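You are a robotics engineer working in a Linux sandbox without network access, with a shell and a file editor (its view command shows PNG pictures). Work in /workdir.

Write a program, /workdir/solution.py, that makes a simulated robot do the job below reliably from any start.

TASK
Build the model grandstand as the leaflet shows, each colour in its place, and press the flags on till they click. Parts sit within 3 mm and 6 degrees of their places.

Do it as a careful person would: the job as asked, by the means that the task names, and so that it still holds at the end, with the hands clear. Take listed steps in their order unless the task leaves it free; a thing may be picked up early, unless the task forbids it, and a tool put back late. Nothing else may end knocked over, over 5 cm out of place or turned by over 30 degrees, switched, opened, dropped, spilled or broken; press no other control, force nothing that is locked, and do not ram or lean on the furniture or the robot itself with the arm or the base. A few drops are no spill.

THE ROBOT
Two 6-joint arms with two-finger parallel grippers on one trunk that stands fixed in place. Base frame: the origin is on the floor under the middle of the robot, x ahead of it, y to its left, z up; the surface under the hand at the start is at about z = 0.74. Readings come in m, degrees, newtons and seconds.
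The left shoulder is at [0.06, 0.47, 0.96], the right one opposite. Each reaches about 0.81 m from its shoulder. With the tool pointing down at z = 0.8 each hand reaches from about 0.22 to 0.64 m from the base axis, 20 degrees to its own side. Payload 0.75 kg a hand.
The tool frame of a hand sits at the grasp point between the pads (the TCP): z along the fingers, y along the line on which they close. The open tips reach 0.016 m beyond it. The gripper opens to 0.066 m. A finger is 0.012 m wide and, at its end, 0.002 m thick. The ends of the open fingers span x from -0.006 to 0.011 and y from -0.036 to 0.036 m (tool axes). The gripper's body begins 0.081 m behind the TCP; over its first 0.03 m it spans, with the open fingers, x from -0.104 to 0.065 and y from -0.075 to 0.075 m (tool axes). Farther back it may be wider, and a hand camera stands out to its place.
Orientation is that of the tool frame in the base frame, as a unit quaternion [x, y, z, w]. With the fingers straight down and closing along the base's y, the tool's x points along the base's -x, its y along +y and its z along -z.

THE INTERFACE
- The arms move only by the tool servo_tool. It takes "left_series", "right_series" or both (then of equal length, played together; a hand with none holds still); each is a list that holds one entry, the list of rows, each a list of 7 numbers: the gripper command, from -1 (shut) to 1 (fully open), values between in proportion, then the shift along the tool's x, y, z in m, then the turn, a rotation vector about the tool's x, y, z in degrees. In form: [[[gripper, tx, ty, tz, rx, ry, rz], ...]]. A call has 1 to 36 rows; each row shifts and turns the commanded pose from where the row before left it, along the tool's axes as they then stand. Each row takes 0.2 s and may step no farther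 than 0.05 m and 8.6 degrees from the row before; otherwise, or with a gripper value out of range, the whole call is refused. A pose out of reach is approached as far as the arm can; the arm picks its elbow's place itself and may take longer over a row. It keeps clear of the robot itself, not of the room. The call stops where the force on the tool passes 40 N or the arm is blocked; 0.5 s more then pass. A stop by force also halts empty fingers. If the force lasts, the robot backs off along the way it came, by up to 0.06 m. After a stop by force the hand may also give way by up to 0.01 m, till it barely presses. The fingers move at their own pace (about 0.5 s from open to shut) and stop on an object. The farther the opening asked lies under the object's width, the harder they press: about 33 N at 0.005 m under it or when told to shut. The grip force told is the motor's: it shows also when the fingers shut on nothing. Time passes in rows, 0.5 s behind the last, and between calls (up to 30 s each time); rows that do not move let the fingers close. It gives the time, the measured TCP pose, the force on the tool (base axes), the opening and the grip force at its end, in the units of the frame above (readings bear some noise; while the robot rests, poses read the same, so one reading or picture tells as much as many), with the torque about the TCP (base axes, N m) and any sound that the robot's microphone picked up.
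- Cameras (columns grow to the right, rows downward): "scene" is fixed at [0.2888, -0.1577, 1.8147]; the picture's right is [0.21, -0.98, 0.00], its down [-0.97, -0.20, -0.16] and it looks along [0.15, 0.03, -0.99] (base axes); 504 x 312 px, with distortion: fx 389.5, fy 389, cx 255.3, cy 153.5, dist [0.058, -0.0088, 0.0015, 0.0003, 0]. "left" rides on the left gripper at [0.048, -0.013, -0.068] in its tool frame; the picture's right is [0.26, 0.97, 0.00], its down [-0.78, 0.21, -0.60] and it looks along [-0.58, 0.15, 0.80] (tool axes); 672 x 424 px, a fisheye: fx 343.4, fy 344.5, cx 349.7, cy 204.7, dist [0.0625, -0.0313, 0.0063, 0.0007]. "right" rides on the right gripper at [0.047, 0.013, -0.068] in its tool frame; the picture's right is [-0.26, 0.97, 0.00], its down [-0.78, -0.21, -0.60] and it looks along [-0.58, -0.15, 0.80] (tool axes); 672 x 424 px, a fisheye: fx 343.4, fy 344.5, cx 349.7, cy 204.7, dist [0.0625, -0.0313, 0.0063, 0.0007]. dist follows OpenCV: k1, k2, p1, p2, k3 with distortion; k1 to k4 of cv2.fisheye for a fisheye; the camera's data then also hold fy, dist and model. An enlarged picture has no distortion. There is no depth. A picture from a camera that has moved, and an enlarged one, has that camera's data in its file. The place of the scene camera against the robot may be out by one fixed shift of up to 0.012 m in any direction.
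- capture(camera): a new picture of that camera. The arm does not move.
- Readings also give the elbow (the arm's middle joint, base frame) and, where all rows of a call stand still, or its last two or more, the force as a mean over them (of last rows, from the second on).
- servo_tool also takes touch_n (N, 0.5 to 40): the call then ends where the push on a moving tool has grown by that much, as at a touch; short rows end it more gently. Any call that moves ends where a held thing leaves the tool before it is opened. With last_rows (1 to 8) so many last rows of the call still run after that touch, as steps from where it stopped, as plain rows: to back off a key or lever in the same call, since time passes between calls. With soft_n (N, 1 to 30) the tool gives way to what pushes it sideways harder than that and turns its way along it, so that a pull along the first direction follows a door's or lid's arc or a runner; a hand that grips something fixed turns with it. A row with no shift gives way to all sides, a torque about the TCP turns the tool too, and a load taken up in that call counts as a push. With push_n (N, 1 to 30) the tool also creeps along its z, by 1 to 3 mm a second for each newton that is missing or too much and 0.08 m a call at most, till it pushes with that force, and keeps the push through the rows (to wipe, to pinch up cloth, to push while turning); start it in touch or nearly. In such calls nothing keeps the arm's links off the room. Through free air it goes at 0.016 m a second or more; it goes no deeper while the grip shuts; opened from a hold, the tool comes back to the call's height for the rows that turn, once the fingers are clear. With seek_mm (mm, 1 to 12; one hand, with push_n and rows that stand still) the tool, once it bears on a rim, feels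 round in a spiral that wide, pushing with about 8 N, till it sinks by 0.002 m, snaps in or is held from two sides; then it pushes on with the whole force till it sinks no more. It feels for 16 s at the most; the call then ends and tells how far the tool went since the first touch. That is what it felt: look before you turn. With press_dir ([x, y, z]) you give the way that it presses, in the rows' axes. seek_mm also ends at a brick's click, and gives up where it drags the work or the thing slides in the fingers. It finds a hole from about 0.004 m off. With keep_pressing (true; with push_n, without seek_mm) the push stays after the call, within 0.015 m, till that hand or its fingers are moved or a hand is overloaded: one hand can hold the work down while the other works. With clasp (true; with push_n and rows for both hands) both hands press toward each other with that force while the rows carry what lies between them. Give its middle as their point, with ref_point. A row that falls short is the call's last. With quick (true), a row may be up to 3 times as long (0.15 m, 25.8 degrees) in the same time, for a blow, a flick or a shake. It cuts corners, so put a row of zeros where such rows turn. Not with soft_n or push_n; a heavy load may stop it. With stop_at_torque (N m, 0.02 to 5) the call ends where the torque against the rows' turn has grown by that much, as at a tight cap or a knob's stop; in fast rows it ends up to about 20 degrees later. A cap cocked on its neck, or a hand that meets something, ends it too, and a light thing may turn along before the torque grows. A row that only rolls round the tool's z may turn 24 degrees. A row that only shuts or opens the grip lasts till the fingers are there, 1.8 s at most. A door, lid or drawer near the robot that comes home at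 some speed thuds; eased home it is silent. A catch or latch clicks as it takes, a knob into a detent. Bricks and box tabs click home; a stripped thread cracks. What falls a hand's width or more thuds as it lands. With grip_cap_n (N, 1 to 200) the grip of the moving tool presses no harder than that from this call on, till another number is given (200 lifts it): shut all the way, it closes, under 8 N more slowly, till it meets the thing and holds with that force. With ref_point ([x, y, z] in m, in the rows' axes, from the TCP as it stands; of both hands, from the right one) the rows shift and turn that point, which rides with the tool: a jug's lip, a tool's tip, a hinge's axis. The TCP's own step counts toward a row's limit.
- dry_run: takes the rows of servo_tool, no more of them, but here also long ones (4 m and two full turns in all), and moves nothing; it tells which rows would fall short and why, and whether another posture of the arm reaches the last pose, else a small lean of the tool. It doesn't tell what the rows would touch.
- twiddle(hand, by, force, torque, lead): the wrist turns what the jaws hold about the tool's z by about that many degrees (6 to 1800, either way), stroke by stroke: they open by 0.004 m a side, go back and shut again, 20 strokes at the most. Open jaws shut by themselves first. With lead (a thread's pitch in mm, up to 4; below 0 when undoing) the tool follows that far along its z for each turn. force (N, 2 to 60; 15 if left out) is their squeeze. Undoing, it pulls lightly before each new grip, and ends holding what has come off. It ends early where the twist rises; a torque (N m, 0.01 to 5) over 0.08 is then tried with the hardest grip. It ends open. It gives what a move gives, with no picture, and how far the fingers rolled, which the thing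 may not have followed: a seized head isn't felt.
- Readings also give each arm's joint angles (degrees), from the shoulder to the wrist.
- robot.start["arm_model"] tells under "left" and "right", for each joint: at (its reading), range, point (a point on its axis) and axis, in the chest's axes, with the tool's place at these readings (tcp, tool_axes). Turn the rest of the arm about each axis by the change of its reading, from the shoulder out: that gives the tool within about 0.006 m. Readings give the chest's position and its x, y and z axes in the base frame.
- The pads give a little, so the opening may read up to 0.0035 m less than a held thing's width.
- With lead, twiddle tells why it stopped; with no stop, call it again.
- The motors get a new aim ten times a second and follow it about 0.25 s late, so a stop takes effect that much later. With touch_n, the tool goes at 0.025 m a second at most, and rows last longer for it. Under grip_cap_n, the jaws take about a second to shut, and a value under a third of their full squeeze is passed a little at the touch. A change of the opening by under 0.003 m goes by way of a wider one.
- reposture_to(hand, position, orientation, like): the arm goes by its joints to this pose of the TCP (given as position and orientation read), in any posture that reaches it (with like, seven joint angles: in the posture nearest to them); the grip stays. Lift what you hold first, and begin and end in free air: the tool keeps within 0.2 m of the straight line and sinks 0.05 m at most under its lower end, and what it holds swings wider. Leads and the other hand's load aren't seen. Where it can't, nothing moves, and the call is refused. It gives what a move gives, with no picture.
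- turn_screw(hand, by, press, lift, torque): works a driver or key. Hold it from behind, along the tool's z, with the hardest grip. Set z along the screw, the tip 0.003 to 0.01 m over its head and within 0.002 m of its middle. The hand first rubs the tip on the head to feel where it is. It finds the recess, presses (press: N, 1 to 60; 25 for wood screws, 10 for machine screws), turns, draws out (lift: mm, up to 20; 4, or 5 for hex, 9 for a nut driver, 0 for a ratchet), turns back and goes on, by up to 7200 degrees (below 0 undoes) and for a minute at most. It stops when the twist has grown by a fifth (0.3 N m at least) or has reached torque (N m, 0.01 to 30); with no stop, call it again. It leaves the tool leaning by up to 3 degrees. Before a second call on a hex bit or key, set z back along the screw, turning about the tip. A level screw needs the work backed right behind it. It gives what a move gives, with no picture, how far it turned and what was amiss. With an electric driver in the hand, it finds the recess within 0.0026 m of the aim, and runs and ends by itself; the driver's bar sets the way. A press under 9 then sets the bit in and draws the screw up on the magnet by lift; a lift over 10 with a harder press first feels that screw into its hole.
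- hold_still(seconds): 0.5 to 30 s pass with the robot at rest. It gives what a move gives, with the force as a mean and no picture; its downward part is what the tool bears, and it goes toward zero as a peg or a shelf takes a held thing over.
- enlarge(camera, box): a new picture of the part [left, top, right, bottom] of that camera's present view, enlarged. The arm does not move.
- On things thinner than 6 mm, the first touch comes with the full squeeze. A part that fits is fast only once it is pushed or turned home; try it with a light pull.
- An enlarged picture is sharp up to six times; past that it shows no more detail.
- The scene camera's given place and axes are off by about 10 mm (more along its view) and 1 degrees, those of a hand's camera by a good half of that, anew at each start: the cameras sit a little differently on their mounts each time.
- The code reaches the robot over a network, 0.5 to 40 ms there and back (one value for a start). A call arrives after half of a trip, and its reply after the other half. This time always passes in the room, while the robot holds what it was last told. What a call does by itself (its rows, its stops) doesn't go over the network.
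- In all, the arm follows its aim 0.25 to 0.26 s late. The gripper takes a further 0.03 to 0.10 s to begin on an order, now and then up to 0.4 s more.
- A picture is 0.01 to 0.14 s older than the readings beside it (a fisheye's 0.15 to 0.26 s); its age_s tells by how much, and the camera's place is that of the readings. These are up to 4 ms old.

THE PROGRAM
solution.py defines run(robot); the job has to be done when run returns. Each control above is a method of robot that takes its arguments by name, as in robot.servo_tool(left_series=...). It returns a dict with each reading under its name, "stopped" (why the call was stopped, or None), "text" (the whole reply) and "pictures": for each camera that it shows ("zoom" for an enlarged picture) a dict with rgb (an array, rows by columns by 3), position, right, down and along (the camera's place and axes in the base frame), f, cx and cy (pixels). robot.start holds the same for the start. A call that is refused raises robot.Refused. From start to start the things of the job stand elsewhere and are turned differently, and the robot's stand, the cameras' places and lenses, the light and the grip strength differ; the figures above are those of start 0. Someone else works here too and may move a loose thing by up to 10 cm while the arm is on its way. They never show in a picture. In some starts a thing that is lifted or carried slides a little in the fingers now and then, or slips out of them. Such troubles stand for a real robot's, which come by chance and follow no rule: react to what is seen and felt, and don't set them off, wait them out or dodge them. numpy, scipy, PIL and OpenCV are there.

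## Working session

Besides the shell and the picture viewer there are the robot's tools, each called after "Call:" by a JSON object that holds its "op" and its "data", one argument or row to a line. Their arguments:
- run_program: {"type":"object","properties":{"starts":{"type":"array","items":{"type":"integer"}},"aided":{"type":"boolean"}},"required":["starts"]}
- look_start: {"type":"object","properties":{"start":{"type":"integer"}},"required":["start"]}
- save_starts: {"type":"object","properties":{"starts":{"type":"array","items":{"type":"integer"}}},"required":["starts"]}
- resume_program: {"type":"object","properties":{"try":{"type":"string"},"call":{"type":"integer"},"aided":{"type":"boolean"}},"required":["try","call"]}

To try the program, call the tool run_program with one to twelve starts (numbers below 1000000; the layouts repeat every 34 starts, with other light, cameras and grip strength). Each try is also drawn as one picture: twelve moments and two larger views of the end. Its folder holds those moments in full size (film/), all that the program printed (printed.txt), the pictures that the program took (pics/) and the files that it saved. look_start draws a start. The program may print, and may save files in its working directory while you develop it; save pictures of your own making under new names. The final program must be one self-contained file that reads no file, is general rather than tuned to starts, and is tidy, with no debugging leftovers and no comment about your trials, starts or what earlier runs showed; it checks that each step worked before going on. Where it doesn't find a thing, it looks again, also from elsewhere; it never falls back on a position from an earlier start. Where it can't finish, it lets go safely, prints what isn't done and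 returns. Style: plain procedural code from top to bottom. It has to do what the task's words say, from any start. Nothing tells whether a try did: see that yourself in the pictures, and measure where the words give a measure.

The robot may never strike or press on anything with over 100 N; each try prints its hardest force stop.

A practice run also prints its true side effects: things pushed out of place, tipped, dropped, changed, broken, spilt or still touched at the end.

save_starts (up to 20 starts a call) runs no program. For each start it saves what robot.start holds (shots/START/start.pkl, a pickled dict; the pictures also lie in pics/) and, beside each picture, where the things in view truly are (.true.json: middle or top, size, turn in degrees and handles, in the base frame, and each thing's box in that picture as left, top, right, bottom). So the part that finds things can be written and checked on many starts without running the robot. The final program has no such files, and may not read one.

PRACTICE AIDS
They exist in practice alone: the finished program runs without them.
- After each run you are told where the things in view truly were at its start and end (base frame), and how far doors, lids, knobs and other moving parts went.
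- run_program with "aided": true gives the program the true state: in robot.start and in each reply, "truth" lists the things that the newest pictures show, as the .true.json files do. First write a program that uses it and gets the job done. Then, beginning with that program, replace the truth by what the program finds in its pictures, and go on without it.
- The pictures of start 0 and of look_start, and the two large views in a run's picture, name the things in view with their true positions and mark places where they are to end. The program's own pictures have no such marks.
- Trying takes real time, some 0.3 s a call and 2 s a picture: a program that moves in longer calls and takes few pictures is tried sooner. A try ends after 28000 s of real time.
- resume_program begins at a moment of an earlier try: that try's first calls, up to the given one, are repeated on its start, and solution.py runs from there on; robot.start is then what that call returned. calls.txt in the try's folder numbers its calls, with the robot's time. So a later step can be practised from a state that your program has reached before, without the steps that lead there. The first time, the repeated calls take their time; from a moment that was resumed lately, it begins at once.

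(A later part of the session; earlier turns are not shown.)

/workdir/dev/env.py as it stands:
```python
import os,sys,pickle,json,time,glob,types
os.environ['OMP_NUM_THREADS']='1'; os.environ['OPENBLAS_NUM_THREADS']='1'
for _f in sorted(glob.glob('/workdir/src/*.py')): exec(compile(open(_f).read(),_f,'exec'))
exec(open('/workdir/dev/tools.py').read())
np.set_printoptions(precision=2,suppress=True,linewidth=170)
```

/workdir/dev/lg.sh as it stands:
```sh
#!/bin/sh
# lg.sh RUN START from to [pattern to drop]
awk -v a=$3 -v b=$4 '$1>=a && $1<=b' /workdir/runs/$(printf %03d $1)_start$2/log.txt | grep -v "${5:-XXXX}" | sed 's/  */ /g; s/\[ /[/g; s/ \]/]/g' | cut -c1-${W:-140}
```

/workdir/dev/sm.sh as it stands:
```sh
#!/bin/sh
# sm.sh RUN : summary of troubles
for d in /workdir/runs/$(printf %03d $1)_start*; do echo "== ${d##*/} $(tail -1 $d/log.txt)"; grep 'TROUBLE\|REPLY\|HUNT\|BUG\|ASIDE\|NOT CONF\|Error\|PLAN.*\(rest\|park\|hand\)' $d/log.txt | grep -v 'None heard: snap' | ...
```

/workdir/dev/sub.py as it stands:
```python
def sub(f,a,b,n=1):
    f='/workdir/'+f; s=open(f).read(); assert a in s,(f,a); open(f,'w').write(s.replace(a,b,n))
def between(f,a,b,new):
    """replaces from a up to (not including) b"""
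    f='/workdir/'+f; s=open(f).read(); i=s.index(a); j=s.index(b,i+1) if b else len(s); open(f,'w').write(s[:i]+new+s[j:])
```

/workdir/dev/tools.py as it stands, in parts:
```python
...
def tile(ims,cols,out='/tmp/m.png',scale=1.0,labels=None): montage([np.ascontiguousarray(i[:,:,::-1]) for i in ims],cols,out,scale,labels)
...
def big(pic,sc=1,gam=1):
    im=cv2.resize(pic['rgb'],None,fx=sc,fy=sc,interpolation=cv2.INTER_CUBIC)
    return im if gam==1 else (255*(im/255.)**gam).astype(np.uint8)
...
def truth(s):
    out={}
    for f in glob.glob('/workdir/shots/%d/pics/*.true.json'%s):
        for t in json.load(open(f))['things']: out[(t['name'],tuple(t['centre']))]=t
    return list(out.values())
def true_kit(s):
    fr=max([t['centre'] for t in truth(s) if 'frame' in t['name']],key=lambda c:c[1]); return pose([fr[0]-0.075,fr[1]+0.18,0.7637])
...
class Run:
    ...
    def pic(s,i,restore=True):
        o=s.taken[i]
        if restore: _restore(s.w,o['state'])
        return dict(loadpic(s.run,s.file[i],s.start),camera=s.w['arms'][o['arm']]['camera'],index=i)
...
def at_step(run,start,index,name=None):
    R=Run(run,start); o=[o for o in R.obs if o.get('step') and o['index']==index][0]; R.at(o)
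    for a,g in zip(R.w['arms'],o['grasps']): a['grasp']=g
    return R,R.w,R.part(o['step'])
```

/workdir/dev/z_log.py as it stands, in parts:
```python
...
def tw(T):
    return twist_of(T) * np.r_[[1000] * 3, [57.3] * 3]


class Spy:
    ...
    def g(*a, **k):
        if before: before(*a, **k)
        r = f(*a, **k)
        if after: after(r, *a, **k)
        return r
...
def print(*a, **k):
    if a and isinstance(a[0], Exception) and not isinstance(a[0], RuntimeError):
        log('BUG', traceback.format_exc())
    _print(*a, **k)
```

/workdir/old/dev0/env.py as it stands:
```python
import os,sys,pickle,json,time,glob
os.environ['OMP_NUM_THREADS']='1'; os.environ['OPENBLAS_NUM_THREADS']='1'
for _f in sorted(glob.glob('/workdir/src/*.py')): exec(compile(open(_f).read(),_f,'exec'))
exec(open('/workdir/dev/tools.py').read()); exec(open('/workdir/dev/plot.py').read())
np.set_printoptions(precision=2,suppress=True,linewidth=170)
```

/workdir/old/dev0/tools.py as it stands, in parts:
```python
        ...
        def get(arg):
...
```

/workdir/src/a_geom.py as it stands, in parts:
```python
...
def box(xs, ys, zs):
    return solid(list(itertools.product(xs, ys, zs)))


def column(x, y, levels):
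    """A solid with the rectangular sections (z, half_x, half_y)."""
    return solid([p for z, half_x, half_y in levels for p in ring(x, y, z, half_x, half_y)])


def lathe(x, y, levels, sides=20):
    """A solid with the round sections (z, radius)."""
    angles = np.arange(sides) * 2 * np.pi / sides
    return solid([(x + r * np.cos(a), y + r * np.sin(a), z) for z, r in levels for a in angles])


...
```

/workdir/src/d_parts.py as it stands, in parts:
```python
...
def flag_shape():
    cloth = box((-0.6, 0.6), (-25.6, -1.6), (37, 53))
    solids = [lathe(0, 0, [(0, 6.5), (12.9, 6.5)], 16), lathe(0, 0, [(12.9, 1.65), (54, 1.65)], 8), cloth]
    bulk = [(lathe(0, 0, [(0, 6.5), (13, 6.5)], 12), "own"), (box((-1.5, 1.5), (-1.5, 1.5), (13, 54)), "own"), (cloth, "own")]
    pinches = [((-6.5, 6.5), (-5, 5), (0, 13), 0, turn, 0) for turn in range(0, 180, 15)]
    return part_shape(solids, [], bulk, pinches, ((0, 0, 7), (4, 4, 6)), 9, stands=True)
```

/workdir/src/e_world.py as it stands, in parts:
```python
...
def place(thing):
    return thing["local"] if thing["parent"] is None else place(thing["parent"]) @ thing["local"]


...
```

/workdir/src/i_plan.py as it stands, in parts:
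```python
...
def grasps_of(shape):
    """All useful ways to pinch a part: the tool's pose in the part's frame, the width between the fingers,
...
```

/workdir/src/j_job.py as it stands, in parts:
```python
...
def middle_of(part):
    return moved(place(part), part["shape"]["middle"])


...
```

```bash
cd /workdir; N=30 W=150 dev/sm.sh 23
```

```text
== 023_start0 1891 3884.5 cpu 794
 50 87.4 PLAN left frame right 4.0 pad [13. 0. 29.5] w 6.0 tilt 15 az 0 park [517. -156. 752. -0. -0. -0.]
 61 110.4 PLAN left frame right 3.3 pad [12.74 -0.02 30.6] w 6.0 tilt 14 az -2 park [517. -156. 752. -0. -0. -0.]
 208 310.3 PLAN white row left 10.0 pad [0. 0. 7.5] w 24.0 tilt 0 az 175 rest [358. 31. 746. -0. -0. -30.]
 218 333.6 PLAN white row left 7.7 pad [0.08 0.48 7.1] w 24.0 tilt 1 az -170 rest [358. 31. 746. -0. -0. -30.]
 260 394.7 PLAN blue row left 10.8 pad [0. 0. 9.] w 24.0 tilt 5 az -1 rest [358. 30. 746. -0. -0. -30.]
 270 416.4 PLAN blue row left 7.8 pad [0.07 0.18 9.74] w 24.0 tilt 1 az 26 rest [358. 30. 746. -0. -0. -30.]
 315 487.1 TROUBLE the yellow figure is no longer where it was
 329 518.8 HUNT yellow figure False 
 530 825.6 PLAN back left post right 4.8 pad [0. 0. 98.33] w 10.0 tilt 45 az -90 park [466. 37. 752. -0. 0. 180.]
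 544 851.2 PLAN back left post right 3.9 pad [-0.04 -0.42 98.59] w 10.0 tilt 44 az -89 park [466. 37. 752. -0. 0. 180.]
 739 1157.6 PLAN left flag right 6.5 pad [0. 0. 10.] w 13.0 tilt 0 az -56 rest [358. -68. 746. -0. -0. -0.]
 753 1186.1 TROUBLE the fingers missed the left flag
 764 1207.4 HUNT left flag True [-119.59 -187.85 -18.2 0.07 -0.16 -110.44]
 780 1233.4 REPLY right None heard: thud
 806 1278.4 TROUBLE the right flag is no longer where it was
 820 1306.4 HUNT right flag False 
 869 1415.7 HUNT right flag False 
 893 1471.1 TROUBLE the right flag is not to be seen
 969 1652.9 TROUBLE the right flag is not to be seen
1454 2817.7 HUNT right flag True [25.79 139.97 94.38 -68.17 73.5 129.53]
1454 2817.7 PLAN right flag left 6.3 pad [0. 0. 8.5] w 13.0 tilt 47 az -72 rest [363. -70. 746. -0. -0. -30.]
1459 2837.1 TROUBLE the right flag is no longer where it was
== 023_start10  972 1586.3 cpu 170
 44 75.6 PLAN left frame right 4.8 pad [-5. 0. 40.5] w 6.0 tilt 14 az 0 park [473. -19. 752. -0. 0. 1.]
 57 102.9 PLAN left frame right 3.5 pad [-5.47 0.02 40.69] w 6.0 tilt 14 az 0 park [473. -19. 752. -0. 0. 1.]
 273 421.6 PLAN yellow figure right 8.5 pad [-1.5 0. 14.35] w 15.0 tilt 0 az 86 rest [322. -250. 753. -93. 53. 90.]
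 286 449.3 PLAN yellow figure right 7.1 pad [-1.57 0.08 14.46] w 15.0 tilt 0 az 73 rest [322. -250. 753. -93. 53. 90.]
 503 791.4 PLAN back left post right 3.8 pad [0. 0. 98.33] w 10.0 tilt 0 az -111 park [421. -131. 752. -0. -0. -89.]
 519 821.4 PLAN back left post right 3.4 pad [-0.11 0.11 97.47] w 10.0 tilt 0 az 22 park [421. -131. 752. -0. -0. -89.]
 761 1188.6 PLAN left flag right 4.9 pad [-0.05 0.31 10.48] w 13.0 tilt 30 az -117 rest [315. 95. 746. -0. -0. -29.]
 780 1231.6 TROUBLE the fingers missed the left flag
 797 1267.2 HUNT left flag False 
 821 1307.4 TROUBLE the fingers missed the left flag
 838 1342.2 HUNT left flag False 
 862 1385.6 PLAN left flag right 4.9 pad [-0.16 1.4 9.72] w 13.0 tilt 28 az 45 rest [311. 42. 746. -0. 0. 1.]
 970 1570.4 NOT CONFIRMED wall
 970 1570.4 TROUBLE no hand can bring the wall to its place
 970 1570.4 TROUBLE no hand can bring the wall to its place
== 023_start13 1493 2819.7 cpu 373
 70 127.8 PLAN left frame right 4.1 pad [13. 0. 29.5] w 6.0 tilt 15 az 0 park [518. -152. 752. 0. -0. 0.]
 87 162.0 PLAN left frame right 3.4 pad [12.64 -0.01 28.87] w 6.0 tilt 14 az 0 park [518. -152. 752. 0. -0. 0.]
 264 420.4 PLAN blue row left 10.3 pad [0. 0. 7.5] w 24.0 tilt 1 az -164 rest [358. 34. 746. 0. -0. 0.]
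 274 444.1 PLAN blue row left 8.1 pad [0.08 -0.28 7.91] w 24.0 tilt 1 az 171 rest [358. 34. 746. -0. -0. 0.]
 404 649.7 HUNT orange figure False 
 448 742.4 HUNT orange figure False 
 448 742.4 TROUBLE the orange figure is not to be seen
 495 847.2 TROUBLE the orange figure is not to be seen
 869 1616.4 PLAN back left post right 4.7 pad [0. 0. 98.33] w 10.0 tilt 45 az -89 park [466. 42. 752. 0. -0. -180.]
 881 1640.2 PLAN back left post right 3.8 pad [-0.1 0.94 97.99] w 10.0 tilt 44 az -89 park [466. 42. 752. 0. -0. -180.]
1031 1870.2 TROUBLE the back right post doesn't go in
1072 1924.1 TROUBLE the back right post doesn't go in
1073 1925.1 ASIDE
1087 1955.2 HUNT back right post True [-154.41 -262.69 -12.77 20. -117.15 -116.71]
== 023_start14 1016 1623.5 cpu 179
 51 90.6 PLAN left frame right 11.5 pad [13. -2. 42.] w 52.0 tilt 29 az 90 park [525. -17. 752. -0. -0. 1.]
 63 115.3 PLAN left frame right 6.1 pad [13.13 -2.12 42.83] w 52.0 tilt 29 az 91 park [525. -17. 752. -0. -0. 1.]
 102 171.1 TROUBLE the fingers don't get to the left frame
 114 191.9 TROUBLE the fingers don't get to the left frame
 441 659.6 TROUBLE no hand can bring the orange figure to its place
 441 659.6 TROUBLE no hand can bring the orange figure to its place
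 552 827.9 PLAN back left post right 5.5 pad [0. 0. 98.33] w 10.0 tilt 15 az 0 park [475. -130. 752. -0. -0. 1.]
 563 851.5 PLAN back left post right 5.0 pad [-0.19 -0.11 97.36] w 10.0 tilt 14 az 1 park [475. -130. 752. -0. -0. 1.]
 733 1091.3 PLAN orange figure right 5.7 pad [2.5 0. 14.35] w 15.0 tilt 28 az 52 rest [368. -234. 747. -0. 0. 121.]
 745 1113.0 PLAN orange figure right 4.3 pad [3.15 -0.06 14.53] w 15.0 tilt 30 az 55 rest [371. -239. 747. -0. -0. -59.]
 839 1273.4 PLAN left flag right 6.3 pad [0. 0. 10.] w 13.0 tilt 0 az -70 rest [363. -67. 746. -0. -0. 31.]
 852 1306.6 TROUBLE the fingers missed the left flag
 863 1327.5 HUNT left flag True [-182.84 -376.27 -18.22 -0.13 0.01 78.02]
 863 1327.5 PLAN left flag right 6.5 pad [0. 0. 8.5] w 13.0 tilt 0 az -52 rest [368. -66. 746. -0. -0. 1.]
 875 1352.1 PLAN left flag right 5.3 pad [-0.02 -0.19 8.5] w 13.0 tilt 0 az 47 rest [368. -66. 747. -0. -0. 1.]
 901 1398.9 TROUBLE the fingers missed the left flag
 918 1433.8 HUNT left flag False 
== 023_start3  519  832.8 cpu 83
 174 269.0 TROUBLE no hand can bring the white row to its place
 174 269.0 TROUBLE no hand can bring the white row to its place
== 023_start4  587  938.9 cpu 99
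 138 208.7 PLAN red row left 7.7 pad [0. 0. 7.5] w 24.0 tilt 0 az 179 rest [344. 31. 746. 0. 0. -0.]
 149 230.7 PLAN red row left 5.5 pad [0.12 -0.12 8.13] w 24.0 tilt 0 az -150 rest [344. 31. 746. 0. 0. -0.]
 189 287.4 TROUBLE no hand can bring the white row to its place
 189 287.4 TROUBLE no hand can bring the white row to its place
 189 287.4 PLAN blue row left 7.6 pad [0. 0. 7.5] w 24.0 tilt 2 az -3 rest [344. -23. 746. 0. 0. -0.]
 201 315.7 PLAN blue row left 5.3 pad [0.12 0.03 8.78] w 24.0 tilt 1 az -9 rest [344. 31. 746. 0. -0. -0.]
 240 375.8 PLAN yellow figure right 10.8 pad [-1.5 0. 12.1] w 15.0 tilt 1 az 15 rest [297. -173. 752. 48. 83. -46.]
 256 404.2 PLAN yellow figure right 8.9 pad [-1.42 0.03 12.52] w 15.0 tilt 1 az 14 rest [297. -173. 752. 48. 83. -46.]
 375 589.9 REPLY right stopped in row 19 (right hand): the held thing left the tool; the commanded pose is now the measured one heard: thud | stopped 
 375 589.9 TROUBLE the right arm was stopped: stopped in row 19 (right hand): the held thing left the tool; the commanded pose is now the measured one
 386 607.5 HUNT yellow board True [-92.06 24.84 -17.85 -0.22 0.2 -4.38]
== 023_start5  856 1385.0 cpu 154
 163 248.4 REPLY left stopped in row 7 (left hand): the held thing left the tool; the commanded pose is now the measured one stopped in row 7 (left ha
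 163 248.4 TROUBLE the left arm was stopped: stopped in row 7 (left hand): the held thing left the tool; the commanded pose is now the measured one
 174 266.6 HUNT red row True [-100.2 182.52 -17.84 1.72 0.17 -177.26]
 242 369.0 PLAN blue row left 9.9 pad [0. 0. 9.] w 24.0 tilt 4 az 0 rest [348. 29. 746. 0. -0. -0.]
 251 389.0 PLAN blue row left 7.0 pad [0.05 0.23 8.07] w 24.0 tilt 0 az 177 rest [349. 29. 746. 0. -0. -0.]
 679 1056.8 PLAN left flag right 11.1 pad [2. -0. 4.5] w 13.0 tilt 39 az -98 hand [330. 53. 930. -69. -69. -69.]
 693 1082.9 TROUBLE no hand can bring the left flag to its place
 694 1086.3 TROUBLE no hand can bring the left flag to its place
 695 1089.7 ASIDE
 708 1113.3 HUNT left flag True [-191.04 -242.98 -11.17 -122.34 -22.76 -110.17]
 708 1113.3 PLAN left flag right 23.6 pad [2. -0. 6.5] w 13.0 tilt 6 az -157 rest [282. -228. 752. 100. -31. 91.]
 720 1133.9 PLAN left flag right 21.6 pad [2.8 0.08 6.64] w 13.0 tilt 5 az -154 rest [282. -228. 752. 100. -31. 91.]
 728 1149.6 PLAN left flag right 22.4 pad [1.93 0.52 6.5] w 13.0 tilt 2 az 42 rest [293. -109. 752. 83. -52. 69.]
 740 1175.0 PLAN left flag right 22.0 pad [0.5 0.07 7.83] w 13.0 tilt 14 az 62 rest [322. -265. 752. -52. -83. -70.]
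 749 1197.7 PLAN left flag right 13.7 pad [1.93 0.52 6.5] w 13.0 tilt 30 az 106 hand [410. -27. 930. -69. -69. -69.]
 762 1216.5 PLAN left flag right 9.0 pad [1.06 0.23 6.37] w 13.0 tilt 28 az 131 hand [427. -80. 940. 69. -69. -69.]
== 023_start9  906 1567.0 cpu 168
 176 269.1 TROUBLE the red row has shifted in the fingers
 184 280.7 TROUBLE the red row has shifted in the fingers
 185 282.9 ASIDE
 198 308.6 HUNT red row True [-161.01 -57.45 -18.15 -2.65 0.02 179.37]
 262 416.5 PLAN blue row left 9.7 pad [0. 0. 9.] w 24.0 tilt 4 az -3 rest [309. 34. 746. -0. -0. 0.]
 276 442.7 PLAN blue row left 6.7 pad [0.14 0.32 9.5] w 24.0 tilt 0 az 98 rest [309. 34. 746. -0. -0. 0.]
 606 980.9 TROUBLE the fingers don't get to the back right post
 734 1219.5 PLAN left flag right 11.6 pad [-1.93 0.52 6.5] w 13.0 tilt 9 az 2 rest [295. -44. 752. -52. 83. 69.]
 751 1249.5 PLAN left flag right 11.0 pad [-0.58 0.19 5.87] w 13.0 tilt 9 az 2 rest [295. -44. 752. -52. 83. 69.]
 797 1334.9 PLAN right flag right 6.2 pad [0. 0. 10.] w 13.0 tilt 15 az 24 rest [303. -177. 746. -0. -0. 60.]
 809 1364.0 TROUBLE the fingers missed the right flag
 826 1404.0 HUNT right flag False 
```

```bash
cd /workdir; python - <<'E'
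exec(open('/workdir/dev/sub.py').read())
sub('src/d_parts.py','''    bulk = [(lathe(0, 0, [(0, 6.5), (13, 6.5)], 12), "own"), (box((-1.5, 1.5), (-1.5, 1.5), (13, 54)), "own"), (cloth, "own")]
    pinches = [((-6.5, 6.5), (-5, 5), (0, 13), 0, turn, 0) for turn in range(0, 180, 15)]
''','''    bulk = [(column(0, 0, [(0, 6.4, 6.4), (13, 6.4, 6.4)]), "own"), (box((-1.5, 1.5), (-1.5, 1.5), (13, 54)), "own"), (cloth, "own")]
    pinches = [((-6.5, 6.5), (-6.5, 6.5), (0, 13), 0, turn, 0) for turn in (0, 90)]
''')
E
python - <<'E'
exec(open('/workdir/dev/env.py').read())
for s,i in ((3,174),(4,189)):
    R,w,p=at_step(23,s,i)
    print(s,p['name'],'kit',tw(place(w['kit'])),'row',tw(p['local']), place(p)[:3,:3].round(2), middle_of(p))
    pics=[o for o in R.obs if o.get('pin')==p['name']]
    print([(o['index'],o['ok']) for o in pics])
f=flag_shape(); print(len(f['rests'])); [print(r[:3,:3].round(2), r[:3,3]*1000) for r in f['rests']]
E
ls runs/023_start3 runs/023_start3/film | head -40
```

```text
3 white row kit [471.73 -73.22 763.99  -0.01  -0.04   0.31] row [-197.81  329.02  -22.15  -33.13   -0.26  176.29] [[-0.93 -0.   -0.36]
 [ 0.01 -1.   -0.  ]
 [-0.36 -0.    0.93]] [0.27 0.25 0.75]
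[(32, True)]
4 white row kit [ 463.81 -129.15  763.8     0.04    0.     -0.19] row [-194.04  219.89  -18.78  -25.92   -1.29  172.14] [[-0.95 -0.1  -0.29]
 [ 0.11 -0.99  0.  ]
 [-0.29 -0.03  0.96]] [0.27 0.09 0.75]
[(33, True)]
5
[[-0.12 -0.   -0.99]
 [ 0.    1.   -0.  ]
 [ 0.99  0.   -0.12]] [26.81  9.6   7.9 ]
[[-0.12  0.    0.99]
 [ 0.    1.    0.  ]
 [-0.99  0.   -0.12]] [-26.81   9.6    7.9 ]
[[ 1.   -0.    0.  ]
 [ 0.   -0.12  0.99]
 [-0.   -0.99 -0.12]] [ -0.   -27.95   7.9 ]
[[ 1.    0.    0.  ]
 [ 0.    0.46 -0.89]
 [ 0.    0.89  0.46]] [-0.   28.39  5.68]
[[1. 0. 0.]
 [0. 1. 0.]
 [0. 0. 1.]] [-0.   9.6 -0. ]
runs/023_start3:
calls.txt
data.pkl
drives.pkl
film
film.png
log.txt
pics
printed.txt
solution.py

runs/023_start3/film:
00_0s.png
01_25s.png
02_69s.png
03_97s.png
04_124s.png
05_187s.png
06_235s.png
07_333s.png
08_421s.png
09_530s.png
10_746s.png
11_833s.png
```

```bash
cd /workdir; python - <<'E'
exec(open('/workdir/dev/env.py').read())
ims=[]
for s,i in ((3,32),(4,33)):
    R=Run(23,s); pic=R.pic(i); ims.append(big(pic,1))
ims.append(cv2.resize(cv2.imread('/workdir/runs/023_start3/film/00_0s.png')[:,:,::-1],(672,672)))
ims.append(cv2.resize(cv2.imread('/workdir/runs/023_start4/film/00_0s.png')[:,:,::-1],(672,672)))
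tile(ims,2,scale=0.8)
for s in range(20):
    T=truth(s)
    if not T: continue
    K=true_kit(s)
    print(s,K[:2,3].round(2),[(t['name'][:5],np.round((np.array(t['centre'])-K[:3,3])*1000).astype(int).tolist(),t.get('yaw'),t.get('tilt')) for t in T if 'row' in t['name']][:3])
E
```

```text
0 [ 0.52 -0.08] [('seat ', [-104, 280, -9], -90.0, 0), ('seat ', [-158, 280, -9], -90.0, 0), ('seat ', [-50, 280, -9], -90.0, 0)]
1 [ 0.42 -0.08] [('seat ', [-104, 280, -9], -90.0, 0), ('seat ', [-158, 280, -9], -90.0, 0), ('seat ', [-50, 280, -9], -90.0, 0)]
2 [ 0.47 -0.02] [('seat ', [-104, 280, -9], -90.0, 0), ('seat ', [-170, 178, -9], 105.0, 0), ('seat ', [-50, 280, -9], -90.0, 0)]
3 [ 0.47 -0.08] [('seat ', [-120, 305, -9], 85.0, 0), ('seat ', [-202, 327, -11], 89.0, 21), ('seat ', [-50, 280, -9], -90.0, 0)]
4 [ 0.47 -0.12] [('seat ', [-105, 340, -9], -83.0, 0), ('seat ', [-197, 219, -9], 84.0, 16), ('seat ', [-46, 246, -9], 88.0, 0)]
5 [ 0.47 -0.08] [('seat ', [-103, 185, -9], 93.0, 0), ('seat ', [-158, 280, -9], -90.0, 0), ('seat ', [-50, 280, -9], -90.0, 0)]
6 [ 0.52 -0.12] [('seat ', [-104, 280, -9], -90.0, 0), ('seat ', [-158, 280, -9], -90.0, 0), ('seat ', [-51, 323, -9], 88.0, 0)]
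7 [ 0.47 -0.02] [('seat ', [-104, 280, -9], -90.0, 0), ('seat ', [-169, 321, -9], -85.0, 0), ('seat ', [-50, 280, -9], -90.0, 0)]
8 [ 0.47 -0.02] [('seat ', [-104, 280, -9], -90.0, 0), ('seat ', [-186, 167, -9], -76.0, 0), ('seat ', [-50, 280, -9], -90.0, 0)]
9 [ 0.47 -0.08] [('seat ', [-104, 280, -9], -90.0, 0), ('seat ', [-170, 183, -9], 92.0, 0), ('seat ', [-50, 280, -9], -90.0, 0)]
10 [ 0.47 -0.02] [('seat ', [-104, 280, -9], -90.0, 0), ('seat ', [-167, 197, -9], 79.0, 0), ('seat ', [-50, 280, -9], -90.0, 0)]
11 [ 0.47 -0.08] [('seat ', [-116, 349, -9], -89.0, 0), ('seat ', [-158, 280, -9], -90.0, 0), ('seat ', [-50, 280, -9], -90.0, 0)]
12 [ 0.47 -0.08] [('seat ', [-106, 353, -9], 95.0, 0), ('seat ', [-158, 280, -9], -90.0, 0), ('seat ', [-48, 314, -9], -86.0, 0)]
13 [ 0.52 -0.08] [('seat ', [-104, 280, -9], -90.0, 0), ('seat ', [-173, 20, -9], -89.0, 0), ('seat ', [-50, 280, -9], -90.0, 0)]
14 [ 0.52 -0.02] [('seat ', [-103, 247, -9], -87.0, 0), ('seat ', [-158, 280, -9], -90.0, 0), ('seat ', [-50, 280, -9], -90.0, 0)]
15 [ 0.47 -0.02] [('seat ', [-104, 280, -9], -90.0, 0), ('seat ', [-177, 110, -9], -90.0, 0), ('seat ', [-32, 262, -9], 89.0, 0)]
16 [ 0.47 -0.02] [('seat ', [-139, 65, -9], -87.0, 0), ('seat ', [-158, 325, -9], -76.0, 0), ('seat ', [-50, 280, -9], -90.0, 0)]
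17 [ 0.47 -0.02] [('seat ', [-134, 169, -9], 79.0, 0), ('seat ', [-202, 242, -10], -93.0, 15), ('seat ', [-46, 349, -9], 91.0, 0)]
18 [ 0.47 -0.02] [('seat ', [-104, 280, -9], -90.0, 0), ('seat ', [-162, 302, -9], 81.0, 0), ('seat ', [-56, 334, -9], 91.0, 0)]
19 [ 0.47 -0.02] [('seat ', [-104, 280, -9], -90.0, 0), ('seat ', [-196, 356, -9], -98.0, 0), ('seat ', [-50, 280, -9], -90.0, 0)]
```

View /tmp/m.png

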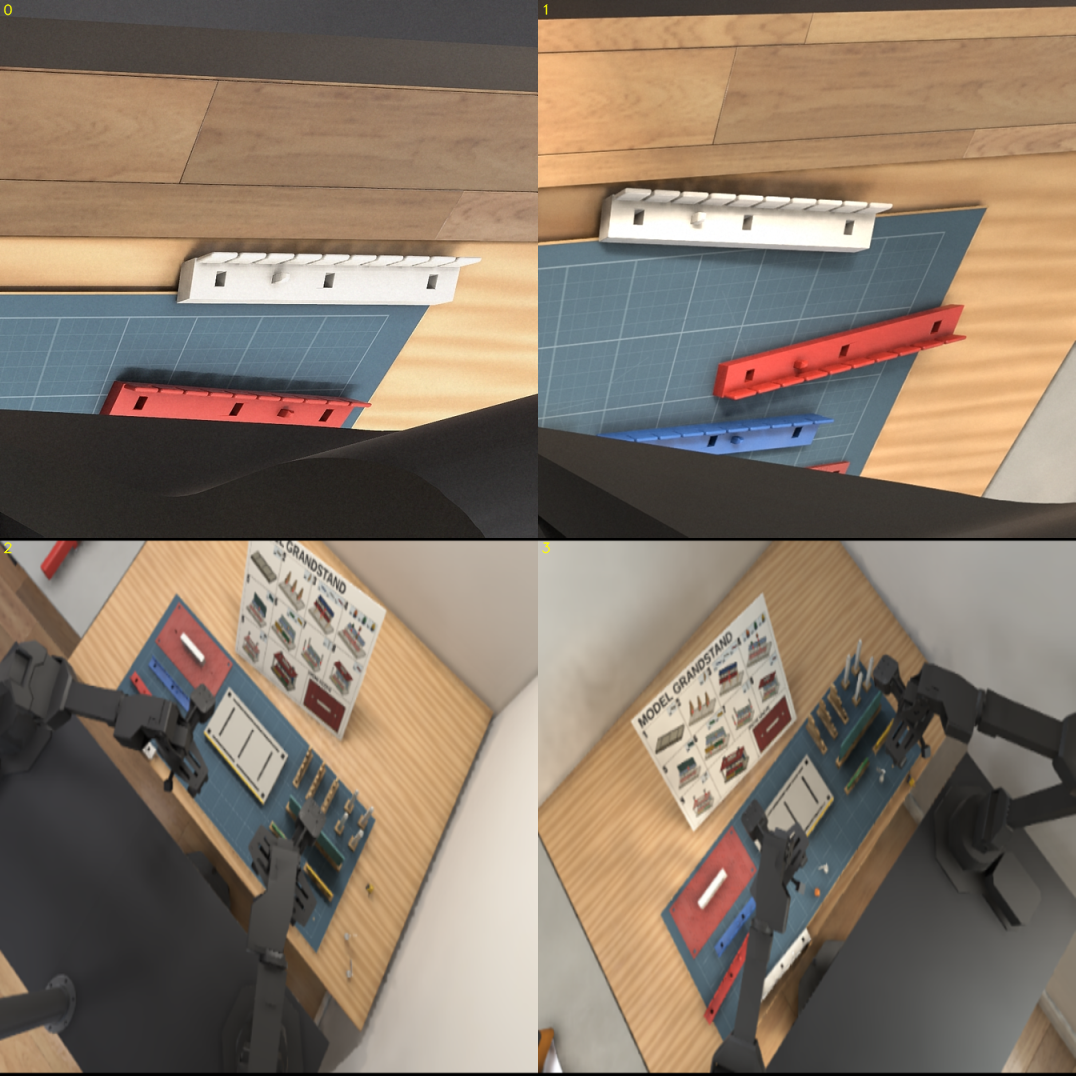

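```bash
cd /workdir; sed -n 96,182p src/a_geom.py; python - <<'E'
exec(open('/workdir/dev/env.py').read())
R=Run(23,5)
print([(o['index'],o['step']) for o in R.obs if o.get('step') and o['index']>660])
w=R.w
for p in w['parts']:
    if 'grasps' not in p['shape']:
        t=time.time(); g=grasps_of(p['shape']); print(p['name'],len(g['G']),len(p['shape']['skin']),'%.1f s'%(time.time()-t))
E
dev/lg.sh 23 5 679 695 | sed 's/ sd.*//'
```

```text
# ---------------------------------------------------------------- shapes

def solid(corners_mm):
    """A convex solid: its corners, its faces and its edges with the normals of their two faces."""
    corners = np.asarray(corners_mm, float) * MM
    hull = ConvexHull(corners)
    edges = []
    for i, face in enumerate(hull.simplices):
        for k, j in enumerate(hull.neighbors[i]):
            if j > i and hull.equations[i, :3] @ hull.equations[j, :3] < 0.9995:
                a, b = corners[np.delete(face, k)]
                edges.append((a, b, hull.equations[i, :3], hull.equations[j, :3]))
    _, first = np.unique(hull.equations.round(5) + 0.0, axis=0, return_index=True)
    corners = corners[hull.vertices]
    middle = (corners.min(0) + corners.max(0)) / 2
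    return dict(corners=corners, planes=hull.equations[first], edges=edges, middle=middle,
                radius=np.linalg.norm(corners - middle, axis=1).max())


def ring(x, y, z, half_x, half_y):
    return [(x + i * half_x, y + j * half_y, z) for i, j in ((-1, -1), (1, -1), (1, 1), (-1, 1))]


def box(xs, ys, zs):
    return solid(list(itertools.product(xs, ys, zs)))


def column(x, y, levels):
    """A solid with the rectangular sections (z, half_x, half_y)."""
    return solid([p for z, half_x, half_y in levels for p in ring(x, y, z, half_x, half_y)])


def lathe(x, y, levels, sides=20):
    """A solid with the round sections (z, radius)."""
    angles = np.arange(sides) * 2 * np.pi / sides
    return solid([(x + r * np.cos(a), y + r * np.sin(a), z) for z, r in levels for a in angles])


def loft(*sections):
    """A solid through the rectangles (z, xs, ys)."""
    return solid([(x, y, z) for z, xs, ys in sections for x in xs for y in ys])


def rounded(cores, radius):
    """The hull of balls around the cores."""
    ball = unit([d for d in itertools.product((-1, 0, 1), repeat=3) if any(d)])
    return solid((np.array(cores)[:, None] + radius * ball).reshape(-1, 3))


def pebble(xs, ys, zs, radius):
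    return rounded(list(itertools.product(*[(min(v) + radius, max(v) - radius) for v in (xs, ys, zs)])), radius)


def placed(s, T, margin=0.0, paint=None):
    """The solid at a pose, grown by a margin."""
    normals = s["planes"][:, :3] @ T[:3, :3].T
    return dict(corners=moved(T, s["corners"]), middle=moved(T, s["middle"]), radius=s["radius"] + 2 * margin,
                planes=np.c_[normals, s["planes"][:, 3] - normals @ T[:3, 3] - margin], paint=paint)


def skin_of(s, step):
    """Points all over the solid's surface, corners first, about a step apart."""
    points = [s["corners"]]
    points += [np.linspace(a, b, int(np.ceil(norm(b - a) / step)) + 1) for a, b, _, _ in s["edges"]]
    for face in s["corners"][ConvexHull(s["corners"]).simplices]:
        n = int(3 * np.linalg.norm(face - face[[1, 2, 0]], axis=1).max() / step) + 1
        points.append(np.array([(i, j, n - i - j) for i in range(n) for j in range(n - i)]) @ face / n)
    left, kept = np.concatenate(points), []
    while len(left):
        kept.append(left[0])
        left = left[np.linalg.norm(left - left[0], axis=1) > (0.4 if len(kept) <= len(s["corners"]) else 0.8) * step]
    return np.array(kept)


def scattered(solids, count):
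    """Random points on the outer faces of the solids, their normals and which solid each lies on."""
    hulls = [ConvexHull(s["corners"]) for s in solids]
    faces = np.concatenate([hull.points[hull.simplices] for hull in hulls])
    areas = np.linalg.norm(np.cross(faces[:, 1] - faces[:, 0], faces[:, 2] - faces[:, 0]), axis=1)
    ids = np.searchsorted(np.cumsum(areas), (np.arange(count) + 0.5) / count * areas.sum())
    points = np.einsum("ni,nij->nj", RANDOM.dirichlet((1, 1, 1), count), faces[ids])
    normals = np.concatenate([hull.equations[:, :3] for hull in hulls])[ids]
    owners = np.repeat(np.arange(len(hulls)), [len(hull.simplices) for hull in hulls])[ids]
    outer = np.all([depth_in(s, points + 0.2 * MM * normals) < 0 for s in solids], 0)
    return points[outer], normals[outer], owners[outer]


[(679, 'left flag'), (694, 'left flag'), (695, 'left flag'), (728, 'left flag'), (749, 'left flag'), (783, 'left flag'), (804, 'right flag')]
left frame 6852 269 1.8 s
red row 1316 169 0.3 s
white row 1316 169 0.3 s
blue row 1316 169 0.3 s
yellow figure 3202 153 1.0 s
wall 800 208 0.2 s
yellow board 3792 112 0.7 s
back left post 2188 78 0.4 s
roof 234 269 0.1 s
left flag 2150 90 0.4 s
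 679 1056.8 fit 678 L kit score 0.96 n 33 strain 0.5 d [0.1 0.29 -0.36 0.07 -0.07 -0.14]
 679 1056.8 fit 679 R kit score 0.83 n 205 strain 1.9 d [0.45 0.03 0.24 0.03 -0.07 -0.01]
 679 1056.8 fit 678 L roof score 0.89 n 192 strain 0.3 d [0.17 0.66 0.07 0.1 0.21 -0.23]
 679 1056.8 fit 679 R roof score 0.90 n 500 strain 0.9 d [-0.1 0.16 0.07 0.02 -0.1 -0.07]
 679 1056.8 off roof [0.52 -0.74 -0.08 -0.01 0.08 0.03]
 679 1056.8 STEP left flag
 679 1056.8 PLAN left flag right 11.1 pad [2. -0. 4.5] w 13.0 tilt 39 az -98 hand [330. 53. 930. -69. -69. -69.]
 680 1066.5 drive l 23 free miss [2.14 2.73 -3.33] 0.92 F [7.1 -2.8 2.5] w 24.5
 681 1067.5 fingers r 21.0 -> 21.1
 682 1073.0 drive r 23 free miss [0.69 2.18 1.73] 1.05 F [-2. 0.4 4.] w 21.1
 683 1073.0 fit 683 R kit score 0.91 n 113 strain 0.2 d [-0.29 0.45 0.1 -0.05 -0.1 0.07]
 683 1073.0 fit 683 R roof score 0.00 n 0 strain 0.0 d [0. 0. 0. 0. 0. 0.]
 683 1073.0 fit 683 R left flag score 0.74 n 186 strain 0.2 d [-0.29 -0.08 0.12 -0.01 0.06 -0.]
 684 1073.0 fit 684 R kit score 0.98 n 13 strain 0.5 d [0.02 -0.02 -0.03 -0.02 0. -0.]
 684 1073.0 fit 684 R roof score 0.00 n 0 strain 0.0 d [0. 0. 0. 0. 0. 0.]
 684 1073.0 fit 684 R left flag score 0.82 n 186 strain 3.0 d [0.17 -0.03 -0.02 0.02 0.02 0.]
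 685 1074.4 drive r 1 free miss [-1.01 1.23 -0.] 0.23 F [-7.4 -3.1 3.] w 21.1
 686 1075.5 drive r 1 free miss [0.06 -1.08 0.09] 0.10 F [-5.8 -1.7 3.8] w 21.1
 687 1077.5 drive r 5 free miss [-0.49 -1.03 0.89] 0.29 F [2.1 1.6 2.4] w 21.1
 688 1077.5 fit 688 R kit score 0.86 n 48 strain 0.4 d [-0.18 0.16 -0.44 -0.04 0.1 0.06]
 688 1077.5 fit 688 R roof score 0.00 n 0 strain 0.0 d [0. 0. 0. 0. 0. 0.]
 688 1077.5 fit 688 R left flag score 0.74 n 168 strain 0.3 d [0.13 -0.11 -0.12 0.07 -0.04 0.07]
 689 1078.7 drive r 1 free miss [-1.08 -0.16 -0.22] 0.21 F [-5.9 -0.3 3.7] w 21.1
 690 1079.8 drive r 1 free miss [-0.38 -0.38 -0.03] 0.16 F [-5. -0.2 3.7] w 21.1
 691 1080.8 fingers r 0.0 -> 10.9
 692 1082.9 drive r 6 CONTACT miss [-1.37 0.43 1.14] 0.42 F [5.3 -0.2 -7.2] w 10.9
 693 1082.9 fit 693 R kit score 0.00 n 11 strain 0.0 d [0. 0. 0. 0. 0. 0.]
 693 1082.9 fit 693 R roof score 0.00 n 0 strain 0.0 d [0. 0. 0. 0. 0. 0.]
 693 1082.9 fit 693 R left flag score 0.88 n 101 strain 1.1 d [0.43 -0.13 -0.17 -1.02 0.93 -0.47]
 693 1082.9 TROUBLE no hand can bring the left flag to its place
 694 1086.3 STEP left flag
 694 1086.3 TROUBLE no hand can bring the left flag to its place
 695 1089.7 STEP left flag
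 695 1089.7 ASIDE
```

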